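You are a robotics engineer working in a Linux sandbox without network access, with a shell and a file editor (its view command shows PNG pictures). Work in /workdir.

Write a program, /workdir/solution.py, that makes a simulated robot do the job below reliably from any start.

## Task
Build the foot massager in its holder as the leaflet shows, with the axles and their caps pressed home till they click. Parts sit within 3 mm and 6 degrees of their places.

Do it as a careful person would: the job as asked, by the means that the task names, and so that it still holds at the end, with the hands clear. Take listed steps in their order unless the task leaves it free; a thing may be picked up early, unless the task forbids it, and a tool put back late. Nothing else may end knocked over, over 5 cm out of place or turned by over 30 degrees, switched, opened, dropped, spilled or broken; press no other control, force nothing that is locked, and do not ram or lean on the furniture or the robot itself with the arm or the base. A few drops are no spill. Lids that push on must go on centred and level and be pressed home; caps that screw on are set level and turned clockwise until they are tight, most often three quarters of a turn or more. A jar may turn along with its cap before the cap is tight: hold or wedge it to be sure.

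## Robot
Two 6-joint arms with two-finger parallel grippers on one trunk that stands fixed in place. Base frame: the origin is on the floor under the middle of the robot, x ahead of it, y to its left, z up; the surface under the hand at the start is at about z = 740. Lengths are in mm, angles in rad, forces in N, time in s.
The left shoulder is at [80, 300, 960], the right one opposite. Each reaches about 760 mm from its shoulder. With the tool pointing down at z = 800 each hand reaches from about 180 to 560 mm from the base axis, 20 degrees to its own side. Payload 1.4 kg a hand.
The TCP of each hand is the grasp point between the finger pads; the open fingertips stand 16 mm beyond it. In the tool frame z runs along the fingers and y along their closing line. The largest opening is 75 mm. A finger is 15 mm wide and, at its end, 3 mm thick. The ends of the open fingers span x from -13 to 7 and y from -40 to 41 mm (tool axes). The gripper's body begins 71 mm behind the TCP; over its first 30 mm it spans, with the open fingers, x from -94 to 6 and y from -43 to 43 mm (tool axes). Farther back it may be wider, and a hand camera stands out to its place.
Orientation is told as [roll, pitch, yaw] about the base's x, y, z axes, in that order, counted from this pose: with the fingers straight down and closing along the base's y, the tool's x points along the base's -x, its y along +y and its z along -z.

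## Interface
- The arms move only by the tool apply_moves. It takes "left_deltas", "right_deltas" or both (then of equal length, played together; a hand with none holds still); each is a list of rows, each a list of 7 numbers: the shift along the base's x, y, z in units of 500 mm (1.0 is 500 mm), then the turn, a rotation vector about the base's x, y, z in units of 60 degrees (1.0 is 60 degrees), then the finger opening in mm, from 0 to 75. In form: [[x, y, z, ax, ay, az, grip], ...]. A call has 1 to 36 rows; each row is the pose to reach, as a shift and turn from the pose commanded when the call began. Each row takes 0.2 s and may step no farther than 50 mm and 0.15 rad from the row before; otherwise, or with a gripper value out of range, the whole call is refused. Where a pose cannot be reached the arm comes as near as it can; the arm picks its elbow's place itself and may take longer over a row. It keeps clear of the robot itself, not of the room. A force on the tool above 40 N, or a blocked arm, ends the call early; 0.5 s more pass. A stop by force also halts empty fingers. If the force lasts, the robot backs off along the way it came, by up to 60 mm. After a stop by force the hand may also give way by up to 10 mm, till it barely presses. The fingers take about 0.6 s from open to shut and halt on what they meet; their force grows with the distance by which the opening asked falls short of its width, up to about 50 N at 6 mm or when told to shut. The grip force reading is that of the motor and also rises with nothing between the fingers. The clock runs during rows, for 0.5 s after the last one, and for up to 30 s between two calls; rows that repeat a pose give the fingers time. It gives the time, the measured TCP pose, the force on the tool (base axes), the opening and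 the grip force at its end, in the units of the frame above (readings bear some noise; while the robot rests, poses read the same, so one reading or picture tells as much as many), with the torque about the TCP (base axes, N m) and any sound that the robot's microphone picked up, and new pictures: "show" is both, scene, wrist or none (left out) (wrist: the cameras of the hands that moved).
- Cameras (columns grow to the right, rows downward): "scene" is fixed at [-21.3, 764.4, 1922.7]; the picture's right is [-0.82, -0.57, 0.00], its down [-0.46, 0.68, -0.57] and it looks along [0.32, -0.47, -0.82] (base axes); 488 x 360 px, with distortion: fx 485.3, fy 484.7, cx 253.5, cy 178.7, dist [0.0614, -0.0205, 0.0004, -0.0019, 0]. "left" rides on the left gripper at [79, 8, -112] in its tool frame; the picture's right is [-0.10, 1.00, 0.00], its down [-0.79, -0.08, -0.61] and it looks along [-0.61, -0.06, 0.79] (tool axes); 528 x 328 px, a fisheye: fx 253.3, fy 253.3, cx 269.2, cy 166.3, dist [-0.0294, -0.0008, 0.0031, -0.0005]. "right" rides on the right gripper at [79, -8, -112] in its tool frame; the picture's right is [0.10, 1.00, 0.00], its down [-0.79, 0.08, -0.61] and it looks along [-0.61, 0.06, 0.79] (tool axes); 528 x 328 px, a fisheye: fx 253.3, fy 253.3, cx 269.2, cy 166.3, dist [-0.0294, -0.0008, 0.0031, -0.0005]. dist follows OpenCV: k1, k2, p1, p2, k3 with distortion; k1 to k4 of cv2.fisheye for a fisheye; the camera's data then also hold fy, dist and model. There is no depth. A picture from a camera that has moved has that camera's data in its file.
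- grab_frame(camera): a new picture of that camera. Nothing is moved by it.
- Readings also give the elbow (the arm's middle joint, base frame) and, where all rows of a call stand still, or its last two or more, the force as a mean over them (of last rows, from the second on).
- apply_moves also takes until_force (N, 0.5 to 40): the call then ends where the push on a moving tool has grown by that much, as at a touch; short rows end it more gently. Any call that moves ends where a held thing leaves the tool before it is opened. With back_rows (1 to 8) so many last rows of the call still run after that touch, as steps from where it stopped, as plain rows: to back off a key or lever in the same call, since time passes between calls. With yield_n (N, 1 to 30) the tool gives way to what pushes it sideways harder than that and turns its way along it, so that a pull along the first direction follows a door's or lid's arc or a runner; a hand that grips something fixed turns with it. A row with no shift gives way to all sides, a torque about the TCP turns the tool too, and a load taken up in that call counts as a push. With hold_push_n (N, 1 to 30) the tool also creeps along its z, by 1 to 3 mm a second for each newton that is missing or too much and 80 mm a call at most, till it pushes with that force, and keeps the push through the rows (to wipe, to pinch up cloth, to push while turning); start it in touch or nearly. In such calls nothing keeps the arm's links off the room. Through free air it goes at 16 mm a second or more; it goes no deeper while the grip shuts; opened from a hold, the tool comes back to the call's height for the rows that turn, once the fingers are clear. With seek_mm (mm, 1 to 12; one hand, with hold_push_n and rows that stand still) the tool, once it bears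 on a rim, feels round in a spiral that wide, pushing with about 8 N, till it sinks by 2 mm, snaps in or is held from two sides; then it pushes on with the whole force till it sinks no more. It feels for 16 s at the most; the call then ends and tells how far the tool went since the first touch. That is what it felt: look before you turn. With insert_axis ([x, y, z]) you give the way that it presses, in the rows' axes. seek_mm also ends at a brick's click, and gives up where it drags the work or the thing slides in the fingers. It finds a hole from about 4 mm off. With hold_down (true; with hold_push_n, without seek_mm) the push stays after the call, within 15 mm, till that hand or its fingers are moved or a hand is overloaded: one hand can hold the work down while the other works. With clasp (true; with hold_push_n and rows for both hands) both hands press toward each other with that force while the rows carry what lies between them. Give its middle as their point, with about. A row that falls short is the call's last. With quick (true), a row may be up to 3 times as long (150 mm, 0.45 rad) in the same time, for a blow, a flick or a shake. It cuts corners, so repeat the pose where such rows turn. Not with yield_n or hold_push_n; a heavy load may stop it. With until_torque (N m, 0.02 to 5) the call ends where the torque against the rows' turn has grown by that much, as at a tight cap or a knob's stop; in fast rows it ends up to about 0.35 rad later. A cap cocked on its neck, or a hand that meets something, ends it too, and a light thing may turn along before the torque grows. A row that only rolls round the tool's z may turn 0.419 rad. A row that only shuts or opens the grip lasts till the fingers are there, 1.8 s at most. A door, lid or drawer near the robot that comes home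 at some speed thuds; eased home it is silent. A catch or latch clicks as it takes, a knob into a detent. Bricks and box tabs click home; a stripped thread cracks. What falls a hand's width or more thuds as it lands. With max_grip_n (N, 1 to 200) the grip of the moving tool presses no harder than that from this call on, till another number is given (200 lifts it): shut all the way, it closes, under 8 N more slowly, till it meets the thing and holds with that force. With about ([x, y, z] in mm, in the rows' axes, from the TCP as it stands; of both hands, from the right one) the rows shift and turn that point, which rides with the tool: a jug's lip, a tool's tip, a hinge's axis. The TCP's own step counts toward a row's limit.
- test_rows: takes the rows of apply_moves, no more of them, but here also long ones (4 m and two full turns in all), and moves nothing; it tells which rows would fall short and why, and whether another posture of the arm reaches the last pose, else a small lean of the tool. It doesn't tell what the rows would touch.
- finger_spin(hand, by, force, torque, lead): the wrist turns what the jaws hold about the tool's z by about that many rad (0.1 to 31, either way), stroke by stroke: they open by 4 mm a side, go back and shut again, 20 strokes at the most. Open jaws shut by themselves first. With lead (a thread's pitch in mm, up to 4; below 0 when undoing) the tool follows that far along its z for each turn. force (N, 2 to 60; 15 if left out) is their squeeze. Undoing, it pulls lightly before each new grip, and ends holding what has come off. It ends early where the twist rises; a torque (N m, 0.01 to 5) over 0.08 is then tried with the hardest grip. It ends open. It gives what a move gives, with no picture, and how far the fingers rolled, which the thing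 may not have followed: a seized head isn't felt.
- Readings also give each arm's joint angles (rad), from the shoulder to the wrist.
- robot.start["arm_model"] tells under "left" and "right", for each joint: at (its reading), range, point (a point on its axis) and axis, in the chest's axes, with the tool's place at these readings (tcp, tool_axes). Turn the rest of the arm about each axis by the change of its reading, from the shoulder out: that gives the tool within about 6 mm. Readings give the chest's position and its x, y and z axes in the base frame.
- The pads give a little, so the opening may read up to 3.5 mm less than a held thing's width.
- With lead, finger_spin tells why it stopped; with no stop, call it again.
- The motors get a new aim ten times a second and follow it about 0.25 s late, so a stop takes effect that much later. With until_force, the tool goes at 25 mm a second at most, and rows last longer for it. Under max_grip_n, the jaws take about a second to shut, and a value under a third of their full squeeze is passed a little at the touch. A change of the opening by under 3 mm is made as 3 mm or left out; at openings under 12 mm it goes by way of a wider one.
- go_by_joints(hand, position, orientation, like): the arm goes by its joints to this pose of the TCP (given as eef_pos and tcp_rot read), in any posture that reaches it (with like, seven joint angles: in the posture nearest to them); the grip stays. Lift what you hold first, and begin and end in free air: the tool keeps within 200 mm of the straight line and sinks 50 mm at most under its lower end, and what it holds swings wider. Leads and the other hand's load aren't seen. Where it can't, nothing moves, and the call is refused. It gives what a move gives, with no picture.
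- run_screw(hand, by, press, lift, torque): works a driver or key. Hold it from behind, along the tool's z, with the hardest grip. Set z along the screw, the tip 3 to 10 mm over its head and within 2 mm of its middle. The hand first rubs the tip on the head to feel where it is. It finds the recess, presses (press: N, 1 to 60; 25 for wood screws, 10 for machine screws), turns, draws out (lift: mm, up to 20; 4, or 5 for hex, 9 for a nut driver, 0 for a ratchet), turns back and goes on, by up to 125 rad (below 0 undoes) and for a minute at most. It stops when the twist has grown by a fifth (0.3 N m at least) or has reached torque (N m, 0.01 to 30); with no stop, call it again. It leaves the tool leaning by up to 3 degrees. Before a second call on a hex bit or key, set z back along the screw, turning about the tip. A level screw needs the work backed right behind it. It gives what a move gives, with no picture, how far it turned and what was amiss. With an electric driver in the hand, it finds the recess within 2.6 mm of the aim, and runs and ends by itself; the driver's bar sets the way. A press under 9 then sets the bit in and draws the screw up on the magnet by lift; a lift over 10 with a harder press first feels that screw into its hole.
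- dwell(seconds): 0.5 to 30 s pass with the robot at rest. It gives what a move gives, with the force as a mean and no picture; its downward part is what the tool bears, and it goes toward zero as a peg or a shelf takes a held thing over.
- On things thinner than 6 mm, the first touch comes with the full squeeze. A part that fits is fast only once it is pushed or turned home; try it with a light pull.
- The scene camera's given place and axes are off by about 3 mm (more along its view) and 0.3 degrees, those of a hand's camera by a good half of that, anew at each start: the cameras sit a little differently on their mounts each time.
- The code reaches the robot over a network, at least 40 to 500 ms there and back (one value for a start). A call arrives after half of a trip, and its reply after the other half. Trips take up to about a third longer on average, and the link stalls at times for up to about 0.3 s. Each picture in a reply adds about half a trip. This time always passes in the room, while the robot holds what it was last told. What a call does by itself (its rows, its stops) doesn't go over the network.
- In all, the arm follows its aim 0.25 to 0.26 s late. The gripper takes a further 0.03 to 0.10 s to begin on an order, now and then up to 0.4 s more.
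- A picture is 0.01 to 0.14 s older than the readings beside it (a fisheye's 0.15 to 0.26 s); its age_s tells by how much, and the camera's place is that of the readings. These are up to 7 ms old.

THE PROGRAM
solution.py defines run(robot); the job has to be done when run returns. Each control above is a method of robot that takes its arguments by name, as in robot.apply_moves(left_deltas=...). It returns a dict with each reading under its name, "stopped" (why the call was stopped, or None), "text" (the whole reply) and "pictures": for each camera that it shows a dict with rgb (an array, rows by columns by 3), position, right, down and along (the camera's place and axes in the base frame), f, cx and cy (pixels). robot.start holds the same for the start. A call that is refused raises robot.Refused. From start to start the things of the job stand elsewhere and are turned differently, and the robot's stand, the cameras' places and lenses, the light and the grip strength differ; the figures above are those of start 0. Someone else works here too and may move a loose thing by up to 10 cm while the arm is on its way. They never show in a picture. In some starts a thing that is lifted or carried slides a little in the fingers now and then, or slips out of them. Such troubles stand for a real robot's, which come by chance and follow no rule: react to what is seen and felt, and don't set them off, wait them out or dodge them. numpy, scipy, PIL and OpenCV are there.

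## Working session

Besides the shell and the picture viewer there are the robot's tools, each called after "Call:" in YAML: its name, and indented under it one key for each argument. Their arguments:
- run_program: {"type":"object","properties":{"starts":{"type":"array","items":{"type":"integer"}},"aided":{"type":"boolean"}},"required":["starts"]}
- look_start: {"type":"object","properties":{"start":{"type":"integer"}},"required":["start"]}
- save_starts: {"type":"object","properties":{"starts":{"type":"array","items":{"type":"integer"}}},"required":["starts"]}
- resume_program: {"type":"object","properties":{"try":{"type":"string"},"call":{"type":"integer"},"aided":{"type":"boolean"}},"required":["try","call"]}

Start 0 reads:
clock: 0.0
left_eef_pos: [259.6, 303.1, 997.2]
left_tcp_rot: [0.014, -0.014, -0.007]
left_force: [0.0, 0.0, -0.5]
left_moment: [0.01, 0.01, 0.02]
left_gripper_width: 75.1
left_grasp_force: 0.0
left_joint angles: [-0.002, -0.12, 0.0, 1.868, 1.381, 1.585, -0.009]
left_elbow: [47.9, 299.9, 1222.0]
right_eef_pos: [309.5, -362.5, 995.5]
right_tcp_rot: [0.012, 0.033, -0.017]
right_force: [-0.5, 0.3, 0.1]
right_moment: [0.01, 0.05, 0.02]
right_gripper_width: 75.1
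right_grasp_force: 0.0
right_joint angles: [-0.215, 0.14, 0.0, 1.621, 1.415, 1.566, -0.197]
right_elbow: [115.0, -312.0, 1220.9]
chest position: [0.0, 0.0, 960.0]
chest axes: [[1.0, -0.0004, 0.0], [0.0004, 1.0, 0.0], [0.0, 0.0, 1.0]]
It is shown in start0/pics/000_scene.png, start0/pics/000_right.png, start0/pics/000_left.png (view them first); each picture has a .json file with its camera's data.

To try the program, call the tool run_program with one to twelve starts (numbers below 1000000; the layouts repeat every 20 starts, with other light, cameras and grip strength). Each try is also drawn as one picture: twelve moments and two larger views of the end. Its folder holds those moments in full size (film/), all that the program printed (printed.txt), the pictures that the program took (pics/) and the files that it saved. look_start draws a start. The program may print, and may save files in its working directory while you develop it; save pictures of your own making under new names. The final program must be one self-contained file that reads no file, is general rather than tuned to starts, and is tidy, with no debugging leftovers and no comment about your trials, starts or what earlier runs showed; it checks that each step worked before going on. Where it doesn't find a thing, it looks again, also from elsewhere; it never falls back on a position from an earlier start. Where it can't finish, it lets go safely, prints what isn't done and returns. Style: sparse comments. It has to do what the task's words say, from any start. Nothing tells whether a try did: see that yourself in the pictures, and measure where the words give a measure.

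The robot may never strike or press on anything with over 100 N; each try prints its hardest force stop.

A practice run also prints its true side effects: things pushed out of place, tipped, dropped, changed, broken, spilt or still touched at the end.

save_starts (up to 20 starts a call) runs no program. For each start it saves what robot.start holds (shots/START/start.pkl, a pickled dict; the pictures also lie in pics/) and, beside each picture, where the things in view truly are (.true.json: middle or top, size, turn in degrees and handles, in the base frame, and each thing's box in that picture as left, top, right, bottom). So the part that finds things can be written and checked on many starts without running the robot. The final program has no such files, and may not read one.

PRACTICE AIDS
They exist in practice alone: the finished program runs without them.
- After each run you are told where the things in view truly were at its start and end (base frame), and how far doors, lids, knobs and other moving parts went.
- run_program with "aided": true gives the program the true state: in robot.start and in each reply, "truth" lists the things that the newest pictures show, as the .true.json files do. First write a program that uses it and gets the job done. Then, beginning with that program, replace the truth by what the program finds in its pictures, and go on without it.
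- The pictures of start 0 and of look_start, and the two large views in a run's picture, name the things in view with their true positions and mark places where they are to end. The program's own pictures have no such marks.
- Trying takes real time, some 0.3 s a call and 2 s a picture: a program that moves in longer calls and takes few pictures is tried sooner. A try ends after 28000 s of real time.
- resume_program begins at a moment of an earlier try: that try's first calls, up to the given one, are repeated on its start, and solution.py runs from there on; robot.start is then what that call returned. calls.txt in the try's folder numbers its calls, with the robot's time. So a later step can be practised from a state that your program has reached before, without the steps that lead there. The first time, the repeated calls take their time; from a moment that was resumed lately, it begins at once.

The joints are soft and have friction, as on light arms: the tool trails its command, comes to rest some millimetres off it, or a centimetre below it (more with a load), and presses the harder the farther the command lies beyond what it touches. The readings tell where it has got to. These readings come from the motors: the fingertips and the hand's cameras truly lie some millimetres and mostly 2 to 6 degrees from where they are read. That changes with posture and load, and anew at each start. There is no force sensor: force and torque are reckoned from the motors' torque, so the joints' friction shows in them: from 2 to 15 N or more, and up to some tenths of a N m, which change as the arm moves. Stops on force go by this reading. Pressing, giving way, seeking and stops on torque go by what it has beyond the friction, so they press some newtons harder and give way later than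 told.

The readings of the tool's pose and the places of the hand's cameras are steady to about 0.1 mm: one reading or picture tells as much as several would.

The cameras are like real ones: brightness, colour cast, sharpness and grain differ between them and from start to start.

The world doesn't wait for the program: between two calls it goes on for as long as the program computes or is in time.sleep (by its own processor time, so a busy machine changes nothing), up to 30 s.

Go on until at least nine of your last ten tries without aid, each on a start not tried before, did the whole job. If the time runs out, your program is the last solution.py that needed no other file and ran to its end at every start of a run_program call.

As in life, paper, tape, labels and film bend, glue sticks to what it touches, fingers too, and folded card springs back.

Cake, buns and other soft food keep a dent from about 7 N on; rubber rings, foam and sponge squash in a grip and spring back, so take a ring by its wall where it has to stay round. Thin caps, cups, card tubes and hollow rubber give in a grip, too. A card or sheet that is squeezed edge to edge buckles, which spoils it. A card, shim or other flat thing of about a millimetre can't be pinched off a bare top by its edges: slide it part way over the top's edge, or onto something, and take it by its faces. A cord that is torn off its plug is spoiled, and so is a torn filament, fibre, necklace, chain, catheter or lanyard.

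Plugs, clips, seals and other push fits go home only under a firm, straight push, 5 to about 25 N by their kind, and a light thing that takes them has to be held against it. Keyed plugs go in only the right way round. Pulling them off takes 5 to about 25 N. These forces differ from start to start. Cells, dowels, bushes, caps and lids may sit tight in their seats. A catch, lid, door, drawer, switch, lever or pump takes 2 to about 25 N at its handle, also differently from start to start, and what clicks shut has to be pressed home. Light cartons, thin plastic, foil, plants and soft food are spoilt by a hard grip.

```bash
cd /workdir; ls -laR . | head -50; cat start0/pics/*.json; nproc; free -g; python3 -c "import cv2, numpy, scipy; print(cv2.__version__, numpy.__version__, scipy.__version__)"; python3 --version; pip list 2>/dev/null
```

```text
.:
total 16
drwxr-xr-x  4 agent agent 4096 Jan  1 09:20 .
drwxr-xr-x 22 root  root  4096 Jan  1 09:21 ..
drwxr-xr-x  2 agent agent 4096 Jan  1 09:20 pics
drwxr-xr-x  3 agent agent 4096 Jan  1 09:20 start0

./pics:
total 8
drwxr-xr-x 2 agent agent 4096 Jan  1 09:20 .
drwxr-xr-x 4 agent agent 4096 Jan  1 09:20 ..

./start0:
total 12
drwxr-xr-x 3 agent agent 4096 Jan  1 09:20 .
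drwxr-xr-x 4 agent agent 4096 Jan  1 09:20 ..
drwxr-xr-x 2 agent agent 4096 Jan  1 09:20 pics

./start0/pics:
total 784
drwxr-xr-x 2 agent agent   4096 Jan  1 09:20 .
drwxr-xr-x 3 agent agent   4096 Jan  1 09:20 ..
-rw-r--r-- 1 agent agent    273 Jan  1  1970 000_left.json
-rw-r--r-- 1 agent agent 250102 Jan  1  1970 000_left.png
-rw-r--r-- 1 agent agent    275 Jan  1  1970 000_right.json
-rw-r--r-- 1 agent agent 250123 Jan  1  1970 000_right.png
-rw-r--r-- 1 agent agent    276 Jan  1  1970 000_scene.json
-rw-r--r-- 1 agent agent 274138 Jan  1  1970 000_scene.png
{"position": [179.8, 309.7, 1108.7], "right": [0.1043, 0.9944, 0.0147], "down": [0.7768, -0.0907, 0.6232], "along": [0.621, -0.0536, -0.782], "f": 253.3, "cx": 269.2, "cy": 166.3, "fy": 253.3, "dist": [-0.0294, -0.0008, 0.0031, -0.0005], "model": "fisheye", "age_s": 0.184}{"position": [234.7, -370.3, 1110.4], "right": [-0.0797, 0.9967, 0.0145], "down": [0.8074, 0.0561, 0.5874], "along": [0.5846, 0.0586, -0.8092], "f": 253.3, "cx": 269.2, "cy": 166.3, "fy": 253.3, "dist": [-0.0294, -0.0008, 0.0031, -0.0005], "model": "fisheye", "age_s": 0.213}{"position": [-21.3, 764.4, 1922.7], "right": [-0.8239, -0.5667, 0.0], "down": [-0.4644, 0.6751, -0.5733], "along": [0.3249, -0.4723, -0.8194], "f": 485.3, "cx": 253.5, "cy": 178.7, "fy": 484.7, "dist": [0.0614, -0.0205, 0.0004, -0.0019, 0], "model": "radial", "age_s": 0.063}2
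               total        used        free      shared  buff/cache   available
Mem:               3           0           3           0           0           3
Swap:              0           0           0
4.12.0 2.3.5 1.16.1
Python 3.13.15
```

View /workdir/start0/pics/000_scene.png

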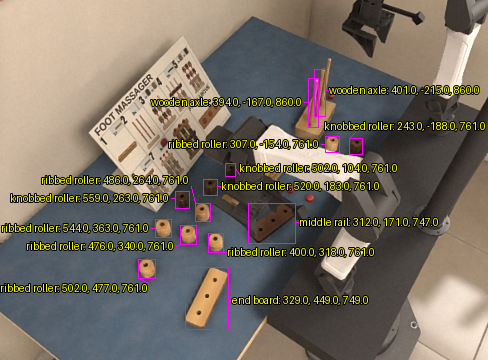

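View /workdir/start0/pics/000_right.png

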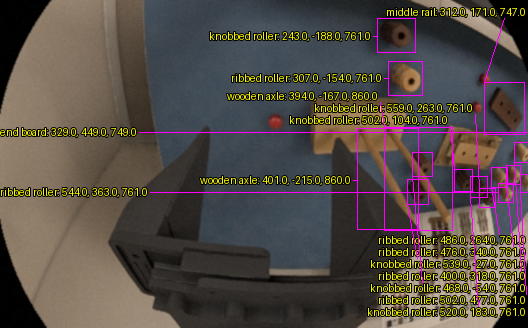

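View /workdir/start0/pics/000_left.png

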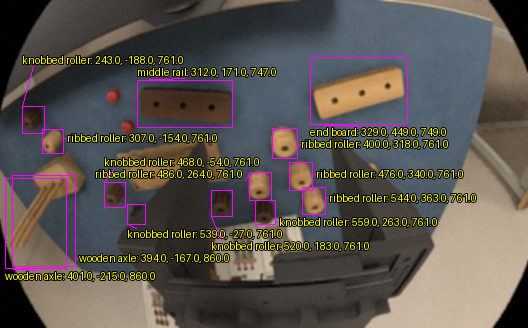

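Call:
save_starts:
  starts: [0,1,2,3,4,5,6,7,8,9,10,11,12,13,14,15,16,17,18,19]

```text
shots/0: start.pkl, pics/000_scene.true.json, pics/000_right.true.json, pics/000_left.true.json
shots/1: start.pkl, pics/000_scene.true.json, pics/000_right.true.json, pics/000_left.true.json
shots/2: start.pkl, pics/000_scene.true.json, pics/000_right.true.json, pics/000_left.true.json
shots/3: start.pkl, pics/000_scene.true.json, pics/000_right.true.json, pics/000_left.true.json
shots/4: start.pkl, pics/000_scene.true.json, pics/000_right.true.json, pics/000_left.true.json
shots/5: start.pkl, pics/000_scene.true.json, pics/000_right.true.json, pics/000_left.true.json
shots/6: start.pkl, pics/000_scene.true.json, pics/000_right.true.json, pics/000_left.true.json
shots/7: start.pkl, pics/000_scene.true.json, pics/000_right.true.json, pics/000_left.true.json
shots/8: start.pkl, pics/000_scene.true.json, pics/000_right.true.json, pics/000_left.true.json
shots/9: start.pkl, pics/000_scene.true.json, pics/000_right.true.json, pics/000_left.true.json
shots/10: start.pkl, pics/000_scene.true.json, pics/000_right.true.json, pics/000_left.true.json
shots/11: start.pkl, pics/000_scene.true.json, pics/000_right.true.json, pics/000_left.true.json
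shots/12: start.pkl, pics/000_scene.true.json, pics/000_right.true.json, pics/000_left.true.json
shots/13: start.pkl, pics/000_scene.true.json, pics/000_right.true.json, pics/000_left.true.json
shots/14: start.pkl, pics/000_scene.true.json, pics/000_right.true.json, pics/000_left.true.json
shots/15: start.pkl, pics/000_scene.true.json, pics/000_right.true.json, pics/000_left.true.json
shots/16: start.pkl, pics/000_scene.true.json, pics/000_right.true.json, pics/000_left.true.json
shots/17: start.pkl, pics/000_scene.true.json, pics/000_right.true.json, pics/000_left.true.json
shots/18: start.pkl, pics/000_scene.true.json, pics/000_right.true.json, pics/000_left.true.json
shots/19: start.pkl, pics/000_scene.true.json, pics/000_right.true.json, pics/000_left.true.json
```

Call:
look_start:
  start: 1

```text
clock: 0.0
left_eef_pos: [323.6, 232.1, 997.4]
left_tcp_rot: [0.0, -0.016, -0.01]
left_force: [-0.6, -1.6, 0.2]
left_moment: [0.01, -0.01, -0.01]
left_gripper_width: 75.1
left_grasp_force: 0.0
left_joint angles: [0.22, 0.15, 0.0, 1.592, 1.384, 1.574, 0.211]
left_elbow: [117.8, 287.1, 1221.1]
right_eef_pos: [263.8, -60.9, 998.4]
right_tcp_rot: [0.02, 0.004, 0.018]
right_force: [-0.4, 0.2, -0.4]
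right_moment: [0.0, 0.0, 0.01]
right_gripper_width: 75.1
right_grasp_force: 0.1
right_joint angles: [0.761, 0.272, 0.0, 1.442, 1.417, 1.555, 0.744]
right_elbow: [126.1, -237.0, 1213.9]
chest position: [0.1, -0.1, 959.9]
chest axes: [[1.0, -0.0004, 0.0], [0.0004, 1.0, 0.0], [0.0, 0.0, 1.0]]
pictures: runs/002_start1/pics/000_scene.png, runs/002_start1/pics/000_right.png, runs/002_start1/pics/000_left.png
```

```bash
cd /workdir; ls -R shots/0 runs; cat shots/0/pics/000_scene.true.json; echo; python3 -c "
import pickle
d=pickle.load(open('shots/0/start.pkl','rb'))
for k,v in d.items():
    if k=='pictures':
        for c,p in v.items():
            print(c,{a:(b if a!='rgb' else b.shape) for a,b in p.items()})
    else: print(k,repr(v))
"
```

```text
runs:
002_start1

runs/002_start1:
pics

runs/002_start1/pics:
000_left.json
000_left.png
000_right.json
000_right.png
000_scene.json
000_scene.png

shots/0:
pics
start.pkl

shots/0/pics:
000_left.json
000_left.png
000_left.true.json
000_right.json
000_right.png
000_right.true.json
000_scene.json
000_scene.png
000_scene.true.json
{"time_s": 0.0, "things": [{"name": "ribbed roller", "centre": [486.0, 264.0, 761.0], "size": [38.0, 36.0, 42.0], "yaw": -11.0, "tilt": 0, "foot_top_z": [740.0, 782.0], "box": [195, 203, 210, 221]}, {"name": "knobbed roller", "centre": [502.0, 104.0, 761.0], "size": [38.0, 36.0, 42.0], "yaw": -90.0, "tilt": 0, "foot_top_z": [740.0, 782.0], "box": [225, 163, 235, 176]}, {"name": "ribbed roller", "centre": [476.0, 340.0, 761.0], "size": [38.0, 36.0, 42.0], "yaw": -34.0, "tilt": 0, "foot_top_z": [740.0, 782.0], "box": [180, 225, 196, 244]}, {"name": "knobbed roller", "centre": [539.0, -27.0, 761.0], "size": [38.0, 36.0, 42.0], "yaw": 24.0, "tilt": 0, "foot_top_z": [740.0, 782.0]}, {"name": "ribbed roller",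 "centre": [400.0, 318.0, 761.0], "size": [38.0, 36.0, 42.0], "yaw": -130.0, "tilt": 0, "foot_top_z": [740.0, 782.0], "box": [208, 233, 223, 252]}, {"name": "knobbed roller", "centre": [559.0, 263.0, 761.0], "size": [38.0, 36.0, 42.0], "yaw": 91.0, "tilt": 0, "foot_top_z": [740.0, 782.0], "box": [175, 191, 189, 208]}, {"name": "middle rail", "centre": [312.0, 171.0, 747.0], "size": [150.0, 50.0, 14.0], "yaw": 74.0, "tilt": 0, "foot_top_z": [740.0, 754.0], "box": [248, 203, 295, 243]}, {"name": "knobbed roller", "centre": [468.0, -54.0, 761.0], "size": [38.0, 36.0, 42.0], "yaw": 85.0, "tilt": 0, "foot_top_z": [740.0, 782.0]}, {"name": "ribbed roller", "centre": [502.0, 477.0, 761.0], "size": [38.0, 36.0, 42.0], "yaw": -17.0, "tilt": 0, "foot_top_z": [740.0, 782.0], "box": [138, 259, 155, 278]}, {"name": "knobbed roller", "centre": [243.0, -188.0, 761.0], "size": [38.0, 36.0, 42.0], "yaw": 52.0, "tilt": 0, "foot_top_z": [740.0, 782.0], "box": [349, 138, 362, 154]}, {"name": "ribbed roller", "centre": [307.0, -154.0, 761.0], "size": [38.0, 36.0, 42.0], "yaw": 75.0, "tilt": 0, "foot_top_z": [740.0, 782.0], "box": [325, 136, 339, 152]}, {"name": "knobbed roller", "centre": [520.0, 183.0, 761.0], "size": [38.0, 36.0, 42.0], "yaw": 90.0, "tilt": 0, "foot_top_z": [740.0, 782.0], "box": [203, 179, 217, 195]}, {"name": "ribbed roller", "centre": [544.0, 363.0, 761.0], "size": [38.0, 36.0, 42.0], "yaw": -7.0, "tilt": 0, "foot_top_z": [740.0, 782.0], "box": [155, 219, 171, 237]}, {"name": "end board", "centre": [329.0, 449.0, 749.0], "size": [150.0, 50.0, 18.0], "yaw": -78.0, "tilt": 0, "foot_top_z": [740.0, 758.0], "box": [185, 267, 228, 329]}, {"name": "wooden axle", "centre": [394.0, -167.0, 860.0], "size": [10.0, 10.0, 224.0], "yaw": -82.0, "tilt": 0, "foot_top_z": [748.0, 972.0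], "box": [308, 78, 318, 127]}, {"name": "wooden axle", "centre": [401.0, -215.0, 860.0], "size": [10.0, 10.0, 224.0], "yaw": -82.0, "tilt": 0, "foot_top_z": [748.0, 972.0], "box": [314, 69, 325, 116]}]}
stopped None
text 'clock: 0.0\nleft_eef_pos: [259.6, 303.1, 997.2]\nleft_tcp_rot: [0.014, -0.014, -0.007]\nleft_force: [0.0, 0.0, -0.5]\nleft_moment: [0.01, 0.01, 0.02]\nleft_gripper_width: 75.1\nleft_grasp_force: 0.0\nleft_joint angles: [-0.002, -0.12, 0.0, 1.868, 1.381, 1.585, -0.009]\nleft_elbow: [47.9, 299.9, 1222.0]\nright_eef_pos: [309.5, -362.5, 995.5]\nright_tcp_rot: [0.012, 0.033, -0.017]\nright_force: [-0.5, 0.3, 0.1]\nright_moment: [0.01, 0.05, 0.02]\nright_gripper_width: 75.1\nright_grasp_force: 0.0\nright_joint angles: [-0.215, 0.14, 0.0, 1.621, 1.415, 1.566, -0.197]\nright_elbow: [115.0, -312.0, 1220.9]\nchest position: [0.0, 0.0, 960.0]\nchest axes: [[1.0, -0.0004, 0.0], [0.0004, 1.0, 0.0], [0.0, 0.0, 1.0]]'
clock 0.0
left_eef_pos [259.6, 303.1, 997.2]
left_tcp_rot [0.014, -0.014, -0.007]
left_force [0.0, 0.0, -0.5]
left_moment [0.01, 0.01, 0.02]
left_gripper_width 75.1
left_grasp_force 0.0
left_joint angles [-0.002, -0.12, 0.0, 1.868, 1.381, 1.585, -0.009]
left_elbow [47.9, 299.9, 1222.0]
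right_eef_pos [309.5, -362.5, 995.5]
right_tcp_rot [0.012, 0.033, -0.017]
right_force [-0.5, 0.3, 0.1]
right_moment [0.01, 0.05, 0.02]
right_gripper_width 75.1
right_grasp_force 0.0
right_joint angles [-0.215, 0.14, 0.0, 1.621, 1.415, 1.566, -0.197]
right_elbow [115.0, -312.0, 1220.9]
chest position [0.0, 0.0, 960.0]
chest axes [[1.0, -0.0004, 0.0], [0.0004, 1.0, 0.0], [0.0, 0.0, 1.0]]
scene {'position': array([ -21.3,  764.4, 1922.7]), 'right': array([-0.8239, -0.5667,  0.    ]), 'down': array([-0.4644,  0.6751, -0.5733]), 'along': array([ 0.3249, -0.4723, -0.8194]), 'f': 485.3, 'cx': 253.5, 'cy': 178.7, 'fy': 484.7, 'dist': array([ 0.0614, -0.0205,  0.0004, -0.0019,  0.    ]), 'model': 'radial', 'age_s': 0.063, 'rgb': (360, 488, 3)}
right {'position': array([ 234.7, -370.3, 1110.4]), 'right': array([-0.0797,  0.9967,  0.0145]), 'down': array([0.8074, 0.0561, 0.5874]), 'along': array([ 0.5846,  0.0586, -0.8092]), 'f': 253.3, 'cx': 269.2, 'cy': 166.3, 'fy': 253.3, 'dist': array([-0.0294, -0.0008,  0.0031, -0.0005]), 'model': 'fisheye', 'age_s': 0.213, 'rgb': (328, 528, 3)}
left {'position': array([ 179.8,  309.7, 1108.7]), 'right': array([0.1043, 0.9944, 0.0147]), 'down': array([ 0.7768, -0.0907,  0.6232]), 'along': array([ 0.621 , -0.0536, -0.782 ]), 'f': 253.3, 'cx': 269.2, 'cy': 166.3, 'fy': 253.3, 'dist': array([-0.0294, -0.0008,  0.0031, -0.0005]), 'model': 'fisheye', 'age_s': 0.184, 'rgb': (328, 528, 3)}
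arm_model {'left': {'at': [-0.00209, -0.1206, 0.0, 1.86733, 1.38021, 1.58424, -0.00908], 'range': [[-2.58309, 3.01942], [-1.53589, 2.05949], [0.0, 0.0], [0.03491, 3.05433], [-1.53589, 1.53589], [0.03491, 3.10669], [-2.05949, 2.05949]], 'point': [[60.0, 300.0, -40.9], [80.0, 300.0, 0.0], [80.0, 300.0, 0.0], [48.2, 300.0, 262.1], [299.9, 300.5, 278.3], [340.5, 300.6, 204.9], [301.5, 301.0, 169.0]], 'axis': [[0.0, 0.0, -1.0], [-0.0021, 1.0, 0.0], [0.0, 0.0, 0.0], [-0.0021, 1.0, 0.0], [-0.0021, 1.0, 0.0], [0.9999, 0.0021, 0.0146], [-0.0146, -0.0135, 0.9998]], 'slides': [False, False, False, False, False, False, False], 'tcp': [259.5, 303.1, 37.4], 'tool_axes': [[-0.9999, 0.007, -0.0145], [0.0068, 0.9999, 0.0136], [0.0146, 0.0135, -0.9998]]}, 'right': {'at': [-0.21398, 0.13928, 0.0, 1.62106, 1.41599, 1.56591, -0.19705], 'range': [[-2.58309, 3.01942], [-1.53589, 2.05949], [0.0, 0.0], [0.03491, 3.05433], [-1.53589, 1.53589], [0.03491, 3.10669], [-2.05949, 2.05949]], 'point': [[60.0, -300.0, -40.9], [79.5, -304.2, 0.0], [79.5, -304.2, 0.0], [115.4, -312.0, 261.4], [361.5, -365.5, 274.2], [397.6, -373.4, 198.9], [357.9, -364.6, 165.0]], 'axis': [[0.0, 0.0, 1.0], [0.2124, 0.9772, 0.0], [0.0, 0.0, 0.0], [0.2124, 0.9772, 0.0], [0.2124, 0.9772, 0.0], [-0.9766, 0.2123, 0.0346], [-0.0328, 0.0121, -0.9994]], 'slides': [False, False, False, False, False, False, False], 'tcp': [309.6, -362.2, 35.5], 'tool_axes': [[-0.9993, 0.0169, 0.033], [0.0173, 0.9998, 0.0115], [-0.0328, 0.0121, -0.9994]]}}
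```

View /workdir/runs/002_start1/pics/000_scene.png

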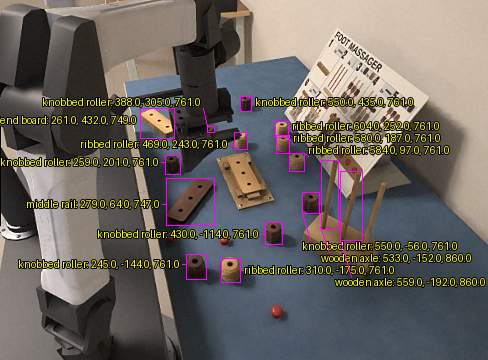

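```bash
cd /workdir; mkdir -p v; python3 -c "
import cv2, numpy as np, pickle
for g in range(4):
    ims=[]
    for s in range(g*6,min(20,g*6+6)):
        d=pickle.load(open(f'shots/{s}/start.pkl','rb'))
        p=d['pictures']['scene']
        im=p['rgb'][:,:,::-1].copy()
        print(s,im.shape,p['position'],p['along'],p['f'], d['left_eef_pos'], d['right_eef_pos'], d['pictures']['left']['rgb'].shape,d['pictures']['left']['f'])
        im=cv2.resize(im,(732,540),interpolation=cv2.INTER_CUBIC)
        cv2.putText(im,str(s),(5,25),0,1,(0,255,0),2)
        ims.append(im)
    while len(ims)<6: ims.append(ims[0]*0)
    cv2.imwrite(f'v/m{g}.png',np.vstack([np.hstack(ims[i:i+2]) for i in (0,2,4)]))
"
```

```text
0 (360, 488, 3) [ -21.3  764.4 1922.7] [ 0.3249 -0.4723 -0.8194] 485.3 [259.6, 303.1, 997.2] [309.5, -362.5, 995.5] (328, 528, 3) 253.3
1 (360, 488, 3) [ 203.4 -614.9 1425.8] [ 0.2477  0.6958 -0.6742] 375.7 [323.6, 232.1, 997.4] [263.8, -60.9, 998.4] (328, 528, 3) 253.3
2 (360, 488, 3) [  84.8 -278.5 1775. ] [ 0.2425  0.3199 -0.9159] 432.0 [288.6, 173.8, 997.6] [286.4, -416.0, 995.0] (328, 528, 3) 253.3
3 (360, 488, 3) [ 107.9  691.6 1441.6] [ 0.2503 -0.7228 -0.6441] 425.2 [261.3, 81.4, 998.4] [253.6, -474.9, 995.6] (328, 528, 3) 253.3
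4 (360, 488, 3) [ 111.7 -751.3 1374.4] [ 0.3569  0.6817 -0.6387] 403.7 [303.4, 140.5, 998.3] [286.7, -170.7, 997.3] (328, 528, 3) 253.3
5 (360, 488, 3) [  29.9 -306.9 1700.3] [ 0.3376  0.4211 -0.8419] 419.4 [295.1, 330.3, 997.3] [400.5, -303.4, 883.8] (328, 528, 3) 253.3
6 (360, 488, 3) [ 280.1 -163.6 1834. ] [ 0.1913 -0.0023 -0.9815] 362.1 [269.7, 56.1, 999.2] [210.0, -514.6, 995.9] (328, 528, 3) 253.3
7 (360, 488, 3) [-324.8  789.3 2286.9] [ 0.461  -0.3859 -0.7991] 485.3 [292.9, 159.8, 998.7] [267.4, -60.0, 997.8] (328, 528, 3) 253.3
8 (360, 488, 3) [  82.6 1134.6 1673. ] [ 0.2313 -0.7153 -0.6594] 485.3 [319.8, 234.5, 1022.3] [269.1, -45.2, 998.7] (328, 528, 3) 253.3
9 (360, 488, 3) [ -67.7 -676.1 1371.1] [ 0.4501  0.677  -0.5823] 472.7 [328.4, 288.2, 997.8] [288.0, -412.6, 994.4] (328, 528, 3) 253.3
10 (360, 488, 3) [ 121.4  547.  1938.9] [ 0.2507 -0.4877 -0.8363] 485.3 [312.7, 122.4, 998.4] [247.3, -476.5, 993.8] (328, 528, 3) 253.3
11 (360, 488, 3) [ -39.8 -432.2 1674.6] [ 0.3697  0.533  -0.7611] 369.1 [268.5, 294.6, 1018.0] [307.6, -373.3, 995.4] (328, 528, 3) 253.3
12 (360, 488, 3) [ 316.8 -336.5 1827.8] [ 0.1588  0.2788 -0.9471] 310.9 [292.8, 161.6, 998.4] [305.7, -134.6, 998.0] (328, 528, 3) 253.3
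13 (360, 488, 3) [  95.6  342.6 1598.5] [ 0.3631 -0.4357 -0.8236] 384.8 [270.7, 53.2, 999.4] [244.8, -484.7, 1021.9] (328, 528, 3) 253.3
14 (360, 488, 3) [ 166.8   63.1 1807. ] [ 0.1973 -0.0444 -0.9793] 373.6 [301.1, 257.6, 1024.5] [296.0, -399.3, 995.2] (328, 528, 3) 253.3
15 (360, 488, 3) [  15.3  -58.6 1776.7] [ 0.3821  0.0347 -0.9235] 430.3 [301.9, 255.9, 997.2] [297.2, -398.4, 994.9] (328, 528, 3) 253.3
16 (360, 488, 3) [ 194.6 -738.1 1426.7] [ 0.2264  0.7408 -0.6324] 378.8 [340.8, 251.7, 998.0] [265.4, -63.3, 998.3] (328, 528, 3) 253.3
17 (360, 488, 3) [  33.8  706.7 1476.8] [ 0.4682 -0.5597 -0.6837] 485.3 [323.1, 226.7, 997.5] [269.2, -35.2, 999.6] (328, 528, 3) 253.3
18 (360, 488, 3) [  98.9 -770.8 1513.7] [ 0.3138  0.5676 -0.7612] 484.0 [260.8, 89.2, 997.3] [320.0, -231.3, 997.5] (328, 528, 3) 253.3
19 (360, 488, 3) [  93.9 -891.1 1528.1] [ 0.2606  0.6543 -0.7099] 434.0 [271.4, 0.4, 1001.4] [321.6, -227.5, 998.0] (328, 528, 3) 253.3
```

View /workdir/v/m0.png

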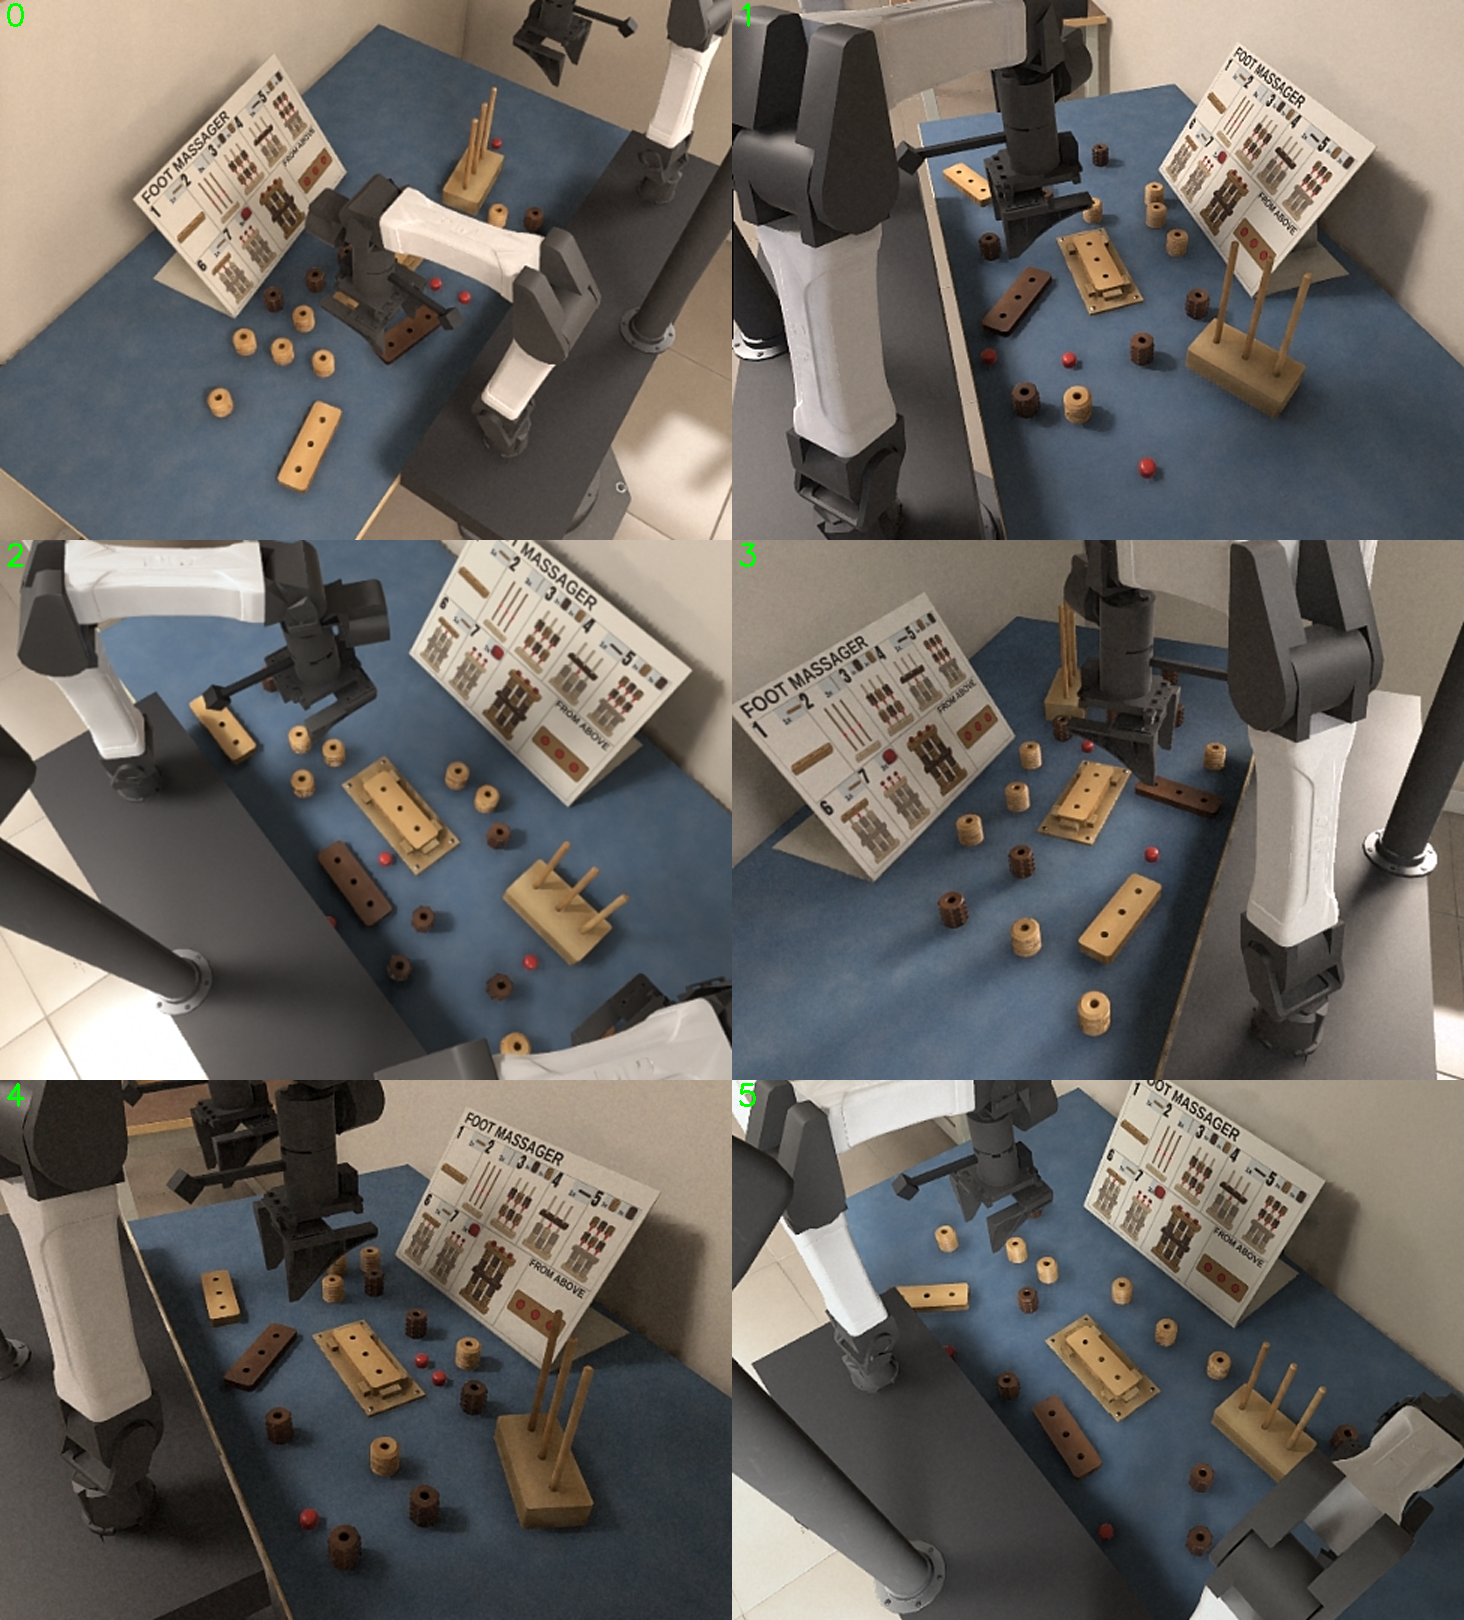

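View /workdir/v/m1.png

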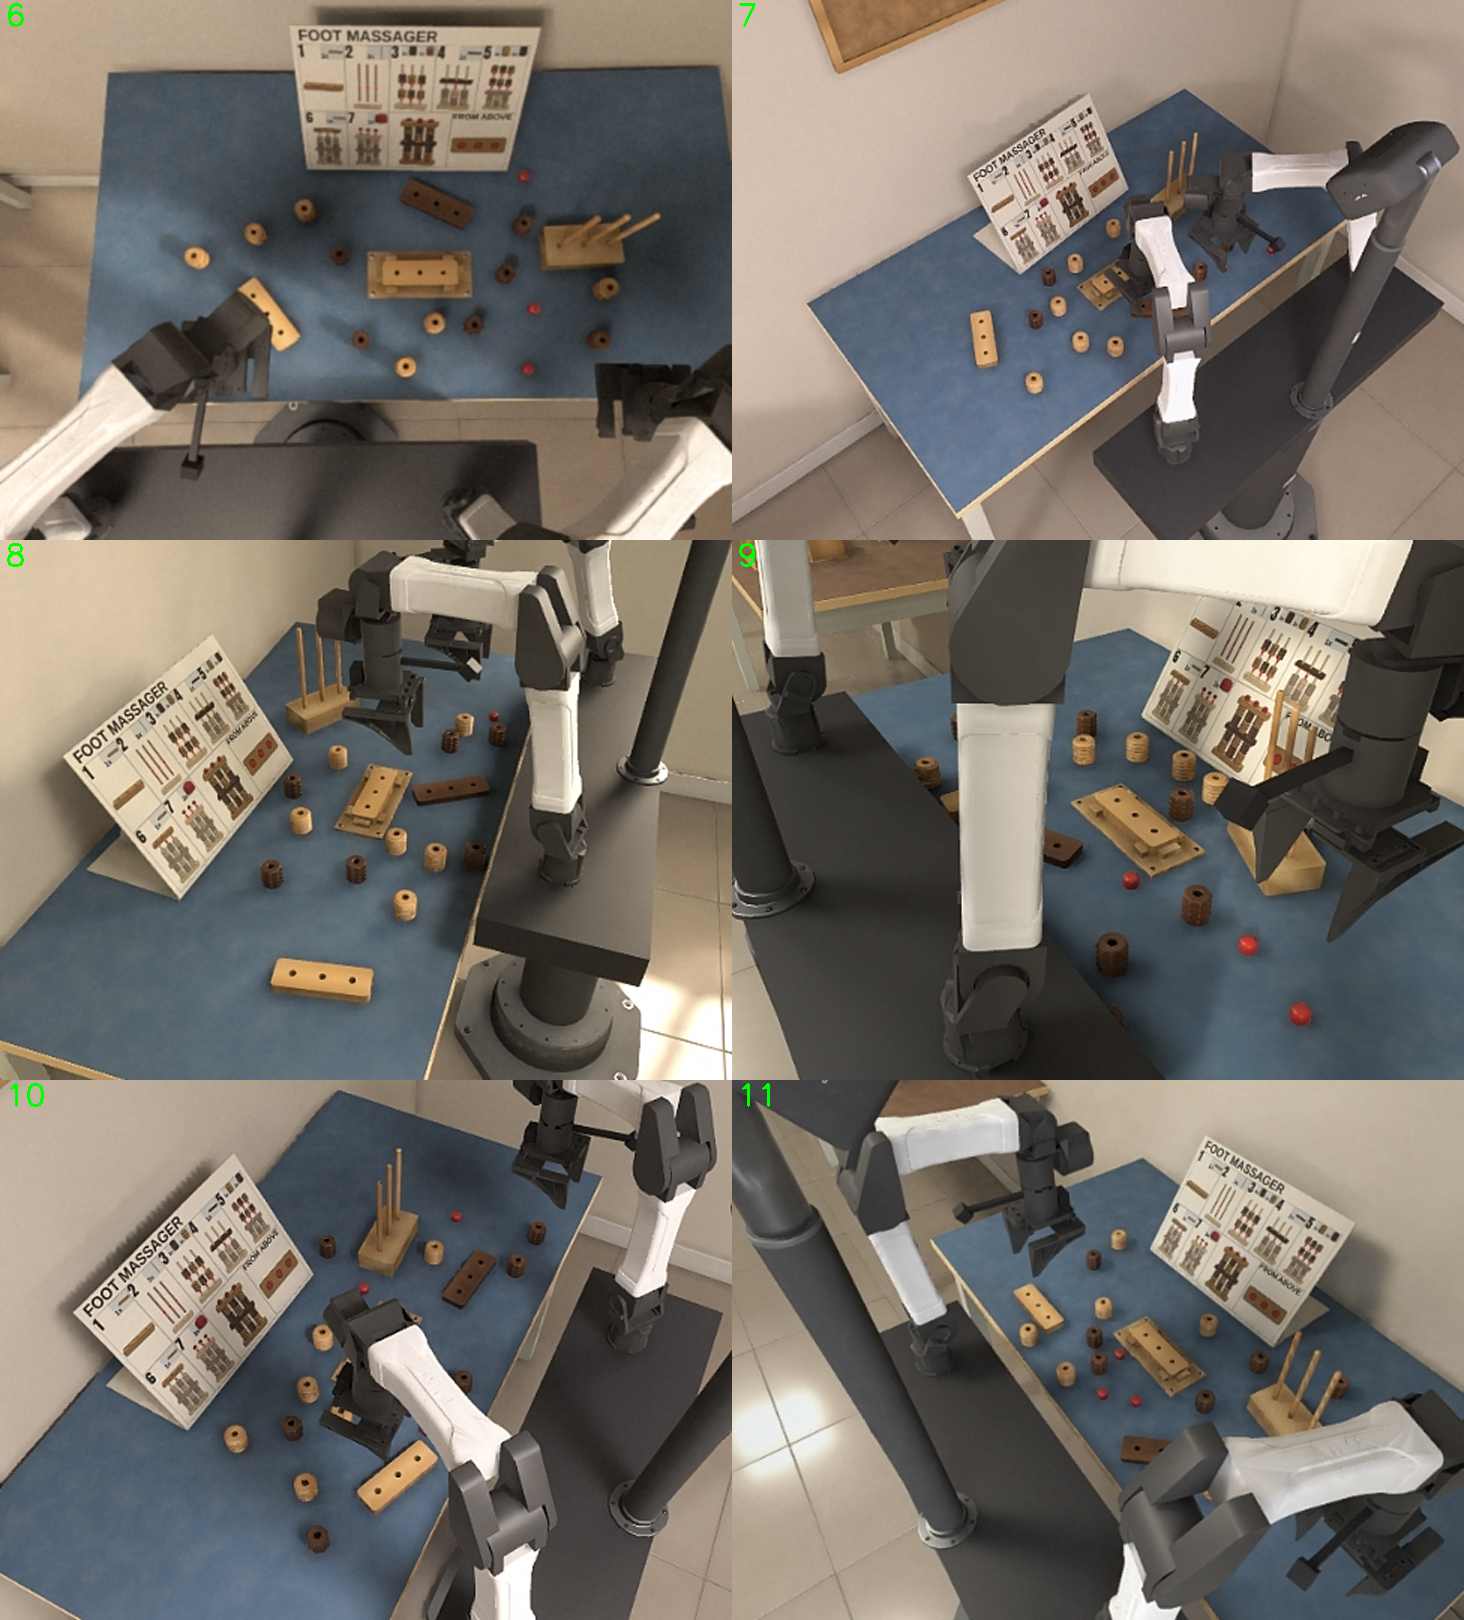

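```bash
cd /workdir; cat > tr.py <<'E'
import json,glob
def truth(s):
    T={}
    for c in ('scene','left','right'):
        for t in json.load(open(f'shots/{s}/pics/000_{c}.true.json'))['things']:
            T[(t['name'],tuple(t.get('centre',t.get('top',[0]))))]=t
    return list(T.values())
E
python3 -c "
from tr import *
import collections
for s in range(20):
    T=truth(s)
    print(s,dict(collections.Counter(t['name'] for t in T)))
    for t in T:
        if 'roller' not in t['name']: print('    ',t['name'],t['centre'],t['size'],t['yaw'],{k:v for k,v in t.items() if k not in ('name','centre','size','yaw','box','tilt','foot_top_z')})
" | head -150
```

```text
0 {'ribbed roller': 6, 'knobbed roller': 6, 'middle rail': 1, 'end board': 1, 'wooden axle': 2}
     middle rail [312.0, 171.0, 747.0] [150.0, 50.0, 14.0] 74.0 {}
     end board [329.0, 449.0, 749.0] [150.0, 50.0, 18.0] -78.0 {}
     wooden axle [394.0, -167.0, 860.0] [10.0, 10.0, 224.0] -82.0 {}
     wooden axle [401.0, -215.0, 860.0] [10.0, 10.0, 224.0] -82.0 {}
1 {'ribbed roller': 6, 'knobbed roller': 6, 'middle rail': 1, 'end board': 1, 'wooden axle': 2}
     middle rail [279.0, 64.0, 747.0] [150.0, 50.0, 14.0] -134.0 {}
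     end board [261.0, 432.0, 749.0] [150.0, 50.0, 18.0] -67.0 {}
     wooden axle [533.0, -152.0, 860.0] [10.0, 10.0, 224.0] -58.0 {}
     wooden axle [559.0, -192.0, 860.0] [10.0, 10.0, 224.0] -58.0 {}
2 {'ribbed roller': 6, 'knobbed roller': 6, 'middle rail': 1, 'end board': 1, 'wooden axle': 2}
     middle rail [242.0, -3.0, 747.0] [150.0, 50.0, 14.0] -91.0 {}
     end board [230.0, 378.0, 749.0] [150.0, 50.0, 18.0] -90.0 {}
     wooden axle [462.0, -192.0, 860.0] [10.0, 10.0, 224.0] -85.0 {}
     wooden axle [466.0, -240.0, 860.0] [10.0, 10.0, 224.0] -85.0 {}
3 {'ribbed roller': 6, 'knobbed roller': 6, 'middle rail': 1, 'end board': 1, 'wooden axle': 2}
     middle rail [282.0, -159.0, 747.0] [150.0, 50.0, 14.0] 171.0 {}
     end board [289.0, 132.0, 749.0] [150.0, 50.0, 18.0] -102.0 {}
     wooden axle [569.0, -350.0, 860.0] [10.0, 10.0, 224.0] -79.0 {}
     wooden axle [578.0, -397.0, 860.0] [10.0, 10.0, 224.0] -79.0 {}
4 {'ribbed roller': 6, 'knobbed roller': 6, 'middle rail': 1, 'end board': 1, 'wooden axle': 2}
     middle rail [291.0, -10.0, 747.0] [150.0, 50.0, 14.0] -139.0 {}
     end board [277.0, 177.0, 749.0] [150.0, 50.0, 18.0] -98.0 {}
     wooden axle [548.0, -355.0, 860.0] [10.0, 10.0, 224.0] -113.0 {}
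     wooden axle [530.0, -399.0, 860.0] [10.0, 10.0, 224.0] -113.0 {}
5 {'ribbed roller': 6, 'knobbed roller': 6, 'middle rail': 1, 'end board': 1, 'wooden axle': 2}
     middle rail [249.0, 77.0, 747.0] [150.0, 50.0, 14.0] 84.0 {}
     end board [214.0, 465.0, 749.0] [150.0, 50.0, 18.0] 146.0 {}
     wooden axle [497.0, -74.0, 860.0] [10.0, 10.0, 224.0] -86.0 {}
     wooden axle [501.0, -122.0, 860.0] [10.0, 10.0, 224.0] -86.0 {}
6 {'ribbed roller': 6, 'knobbed roller': 6, 'middle rail': 1, 'end board': 1, 'wooden axle': 2}
     middle rail [627.0, -288.0, 747.0] [150.0, 50.0, 14.0] 63.0 {}
     end board [401.0, 53.0, 749.0] [150.0, 50.0, 18.0] -142.0 {}
     wooden axle [529.0, -526.0, 860.0] [10.0, 10.0, 224.0] -88.0 {}
     wooden axle [531.0, -574.0, 860.0] [10.0, 10.0, 224.0] -88.0 {}
7 {'ribbed roller': 6, 'knobbed roller': 6, 'middle rail': 1, 'end board': 1, 'wooden axle': 2}
     middle rail [386.0, 34.0, 747.0] [150.0, 50.0, 14.0] -133.0 {}
     end board [598.0, 427.0, 749.0] [150.0, 50.0, 18.0] 153.0 {}
     wooden axle [623.0, -203.0, 860.0] [10.0, 10.0, 224.0] -84.0 {}
     wooden axle [628.0, -250.0, 860.0] [10.0, 10.0, 224.0] -84.0 {}
8 {'ribbed roller': 6, 'knobbed roller': 6, 'middle rail': 1, 'end board': 1, 'wooden axle': 2}
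     middle rail [294.0, 30.0, 747.0] [150.0, 50.0, 14.0] 31.0 {}
     end board [370.0, 533.0, 749.0] [150.0, 50.0, 18.0] 10.0 {}
     wooden axle [664.0, -112.0, 860.0] [10.0, 10.0, 224.0] -123.0 {}
     wooden axle [638.0, -152.0, 860.0] [10.0, 10.0, 224.0] -123.0 {}
9 {'ribbed roller': 6, 'knobbed roller': 6, 'middle rail': 1, 'end board': 1, 'wooden axle': 2}
     middle rail [284.0, 53.0, 747.0] [150.0, 50.0, 14.0] 117.0 {}
     end board [288.0, 184.0, 749.0] [150.0, 50.0, 18.0] 176.0 {}
     wooden axle [568.0, -116.0, 860.0] [10.0, 10.0, 224.0] -112.0 {}
     wooden axle [550.0, -160.0, 860.0] [10.0, 10.0, 224.0] -112.0 {}
10 {'ribbed roller': 6, 'knobbed roller': 6, 'middle rail': 1, 'end board': 1, 'wooden axle': 2}
     middle rail [386.0, -388.0, 747.0] [150.0, 50.0, 14.0] 84.0 {}
     end board [325.0, 77.0, 749.0] [150.0, 50.0, 18.0] -112.0 {}
     wooden axle [575.0, -348.0, 860.0] [10.0, 10.0, 224.0] -86.0 {}
     wooden axle [579.0, -396.0, 860.0] [10.0, 10.0, 224.0] -86.0 {}
11 {'ribbed roller': 6, 'knobbed roller': 6, 'middle rail': 1, 'end board': 1, 'wooden axle': 2}
     middle rail [334.0, -49.0, 747.0] [150.0, 50.0, 14.0] -42.0 {}
     end board [333.0, 416.0, 749.0] [150.0, 50.0, 18.0] -90.0 {}
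     wooden axle [577.0, -92.0, 860.0] [10.0, 10.0, 224.0] -98.0 {}
     wooden axle [571.0, -139.0, 860.0] [10.0, 10.0, 224.0] -98.0 {}
12 {'ribbed roller': 6, 'knobbed roller': 6, 'middle rail': 1, 'end board': 1, 'wooden axle': 2}
     middle rail [405.0, -90.0, 747.0] [150.0, 50.0, 14.0] -87.0 {}
     end board [321.0, 89.0, 749.0] [150.0, 50.0, 18.0] 91.0 {}
     wooden axle [652.0, -348.0, 860.0] [10.0, 10.0, 224.0] -107.0 {}
     wooden axle [638.0, -394.0, 860.0] [10.0, 10.0, 224.0] -107.0 {}
13 {'ribbed roller': 6, 'knobbed roller': 6, 'middle rail': 1, 'end board': 1, 'wooden axle': 2}
     middle rail [333.0, -284.0, 747.0] [150.0, 50.0, 14.0] 179.0 {}
     end board [345.0, 45.0, 749.0] [150.0, 50.0, 18.0] -69.0 {}
     wooden axle [494.0, -371.0, 860.0] [10.0, 10.0, 224.0] -95.0 {}
     wooden axle [490.0, -419.0, 860.0] [10.0, 10.0, 224.0] -95.0 {}
14 {'ribbed roller': 6, 'knobbed roller': 6, 'middle rail': 1, 'end board': 1, 'wooden axle': 2}
     middle rail [237.0, 24.0, 747.0] [150.0, 50.0, 14.0] 128.0 {}
     end board [342.0, 368.0, 749.0] [150.0, 50.0, 18.0] 106.0 {}
     wooden axle [479.0, -148.0, 860.0] [10.0, 10.0, 224.0] -91.0 {}
     wooden axle [478.0, -196.0, 860.0] [10.0, 10.0, 224.0] -91.0 {}
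15 {'ribbed roller': 6, 'knobbed roller': 6, 'middle rail': 1, 'end board': 1, 'wooden axle': 2}
     middle rail [221.0, 118.0, 747.0] [150.0, 50.0, 14.0] -115.0 {}
     end board [221.0, 310.0, 749.0] [150.0, 50.0, 18.0] -142.0 {}
     wooden axle [535.0, -134.0, 860.0] [10.0, 10.0, 224.0] -76.0 {}
     wooden axle [547.0, -181.0, 860.0] [10.0, 10.0, 224.0] -76.0 {}
16 {'ribbed roller': 6, 'knobbed roller': 6, 'middle rail': 1, 'end board': 1, 'wooden axle': 2}
     middle rail [338.0, 73.0, 747.0] [150.0, 50.0, 14.0] -98.0 {}
     end board [311.0, 249.0, 749.0] [150.0, 50.0, 18.0] -60.0 {}
     wooden axle [518.0, -222.0, 860.0] [10.0, 10.0, 224.0] -84.0 {}
     wooden axle [523.0, -270.0, 860.0] [10.0, 10.0, 224.0] -84.0 {}
17 {'ribbed roller': 6, 'knobbed roller': 6, 'middle rail': 1, 'end board': 1, 'wooden axle': 2}
     middle rail [314.0, 97.0, 747.0] [150.0, 50.0, 14.0] 86.0 {}
     end board [325.0, 296.0, 749.0] [150.0, 50.0, 18.0] 97.0 {}
     wooden axle [584.0, -169.0, 860.0] [10.0, 10.0, 224.0] -95.0 {}
     wooden axle [579.0, -217.0, 860.0] [10.0, 10.0, 224.0] -95.0 {}
18 {'ribbed roller': 6, 'knobbed roller': 6, 'middle rail': 1, 'end board': 1, 'wooden axle': 2}
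     middle rail [250.0, -148.0, 747.0] [150.0, 50.0, 14.0] 85.0 {}
     end board [269.0, 99.0, 749.0] [150.0, 50.0, 18.0] -142.0 {}
     wooden axle [520.0, -310.0, 860.0] [10.0, 10.0, 224.0] -87.0 {}
     wooden axle [522.0, -358.0, 860.0] [10.0, 10.0, 224.0] -87.0 {}
19 {'ribbed roller': 6, 'knobbed roller': 6, 'middle rail': 1, 'end board': 1, 'wooden axle': 2}
     middle rail [513.0, 44.0, 747.0] [150.0, 50.0, 14.0] -11.0 {}
     end board [345.0, 83.0, 749.0] [150.0, 50.0, 18.0] -102.0 {}
     wooden axle [639.0, -377.0, 860.0] [10.0, 10.0, 224.0] -98.0 {}
     wooden axle [632.0, -424.0, 860.0] [10.0, 10.0, 224.0] -98.0 {}
```

```bash
cd /workdir; cat > solution.py <<'E'
import numpy as np, pickle
from scipy.spatial.transform import Rotation as Rot
R0=np.diag([-1.,1,-1])
class Arm:
    def __init__(s,robot,side):
        s.r=robot; s.side=side
        s.p=np.array(robot.start[side+'_eef_pos']); s.R=Rot.from_euler('xyz',robot.start[side+'_tcp_rot']); s.g=75
    def go(s,p,e=None,g=None,**kw):
        R=s.R if e is None else Rot.from_euler('xyz',e,degrees=True)
        if g is not None: s.g=g
        d=np.array(p,float)-s.p; w=(R*s.R.inv()).as_rotvec()
        n=int(max(1,np.ceil(np.linalg.norm(d)/30),np.ceil(np.linalg.norm(w)/.12)))
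        rows=[list(d*k/n/500)+list(w*k/n/np.radians(60))+[s.g] for k in range(1,n+1)]
        rows+= [rows[-1]]*2
        o=s.r.apply_moves(**{s.side+'_deltas':rows},**kw)
        s.p=np.array(p,float); s.R=R
        print('CMD',p,e); print(o['text'])
        return o
def run(robot):
    print(robot.start.keys()); print(robot.start.get('truth'))
    print([m for m in dir(robot) if not m.startswith('_')])
    L=Arm(robot,'left'); R=Arm(robot,'right')
    R.go([250,-400,1050],[0,0,0])
    o=L.go([450,60,950],[0,-20,0],show='both')
    print(o.keys()); print(o.get('truth'))
    L.go([540,120,930],[0,-20,0],show='wrist')
    L.go([540,0,930],[0,-20,0],show='wrist')
    L.go([420,60,900],[0,20,0],show='wrist')
    L.go([400,60,820],[0,0,0],g=0,show='both')
    o=robot.grab_frame(camera='left'); print(o.keys(), o['text'])
    print(o.get('truth'))
E
```

```text
(no output)
```

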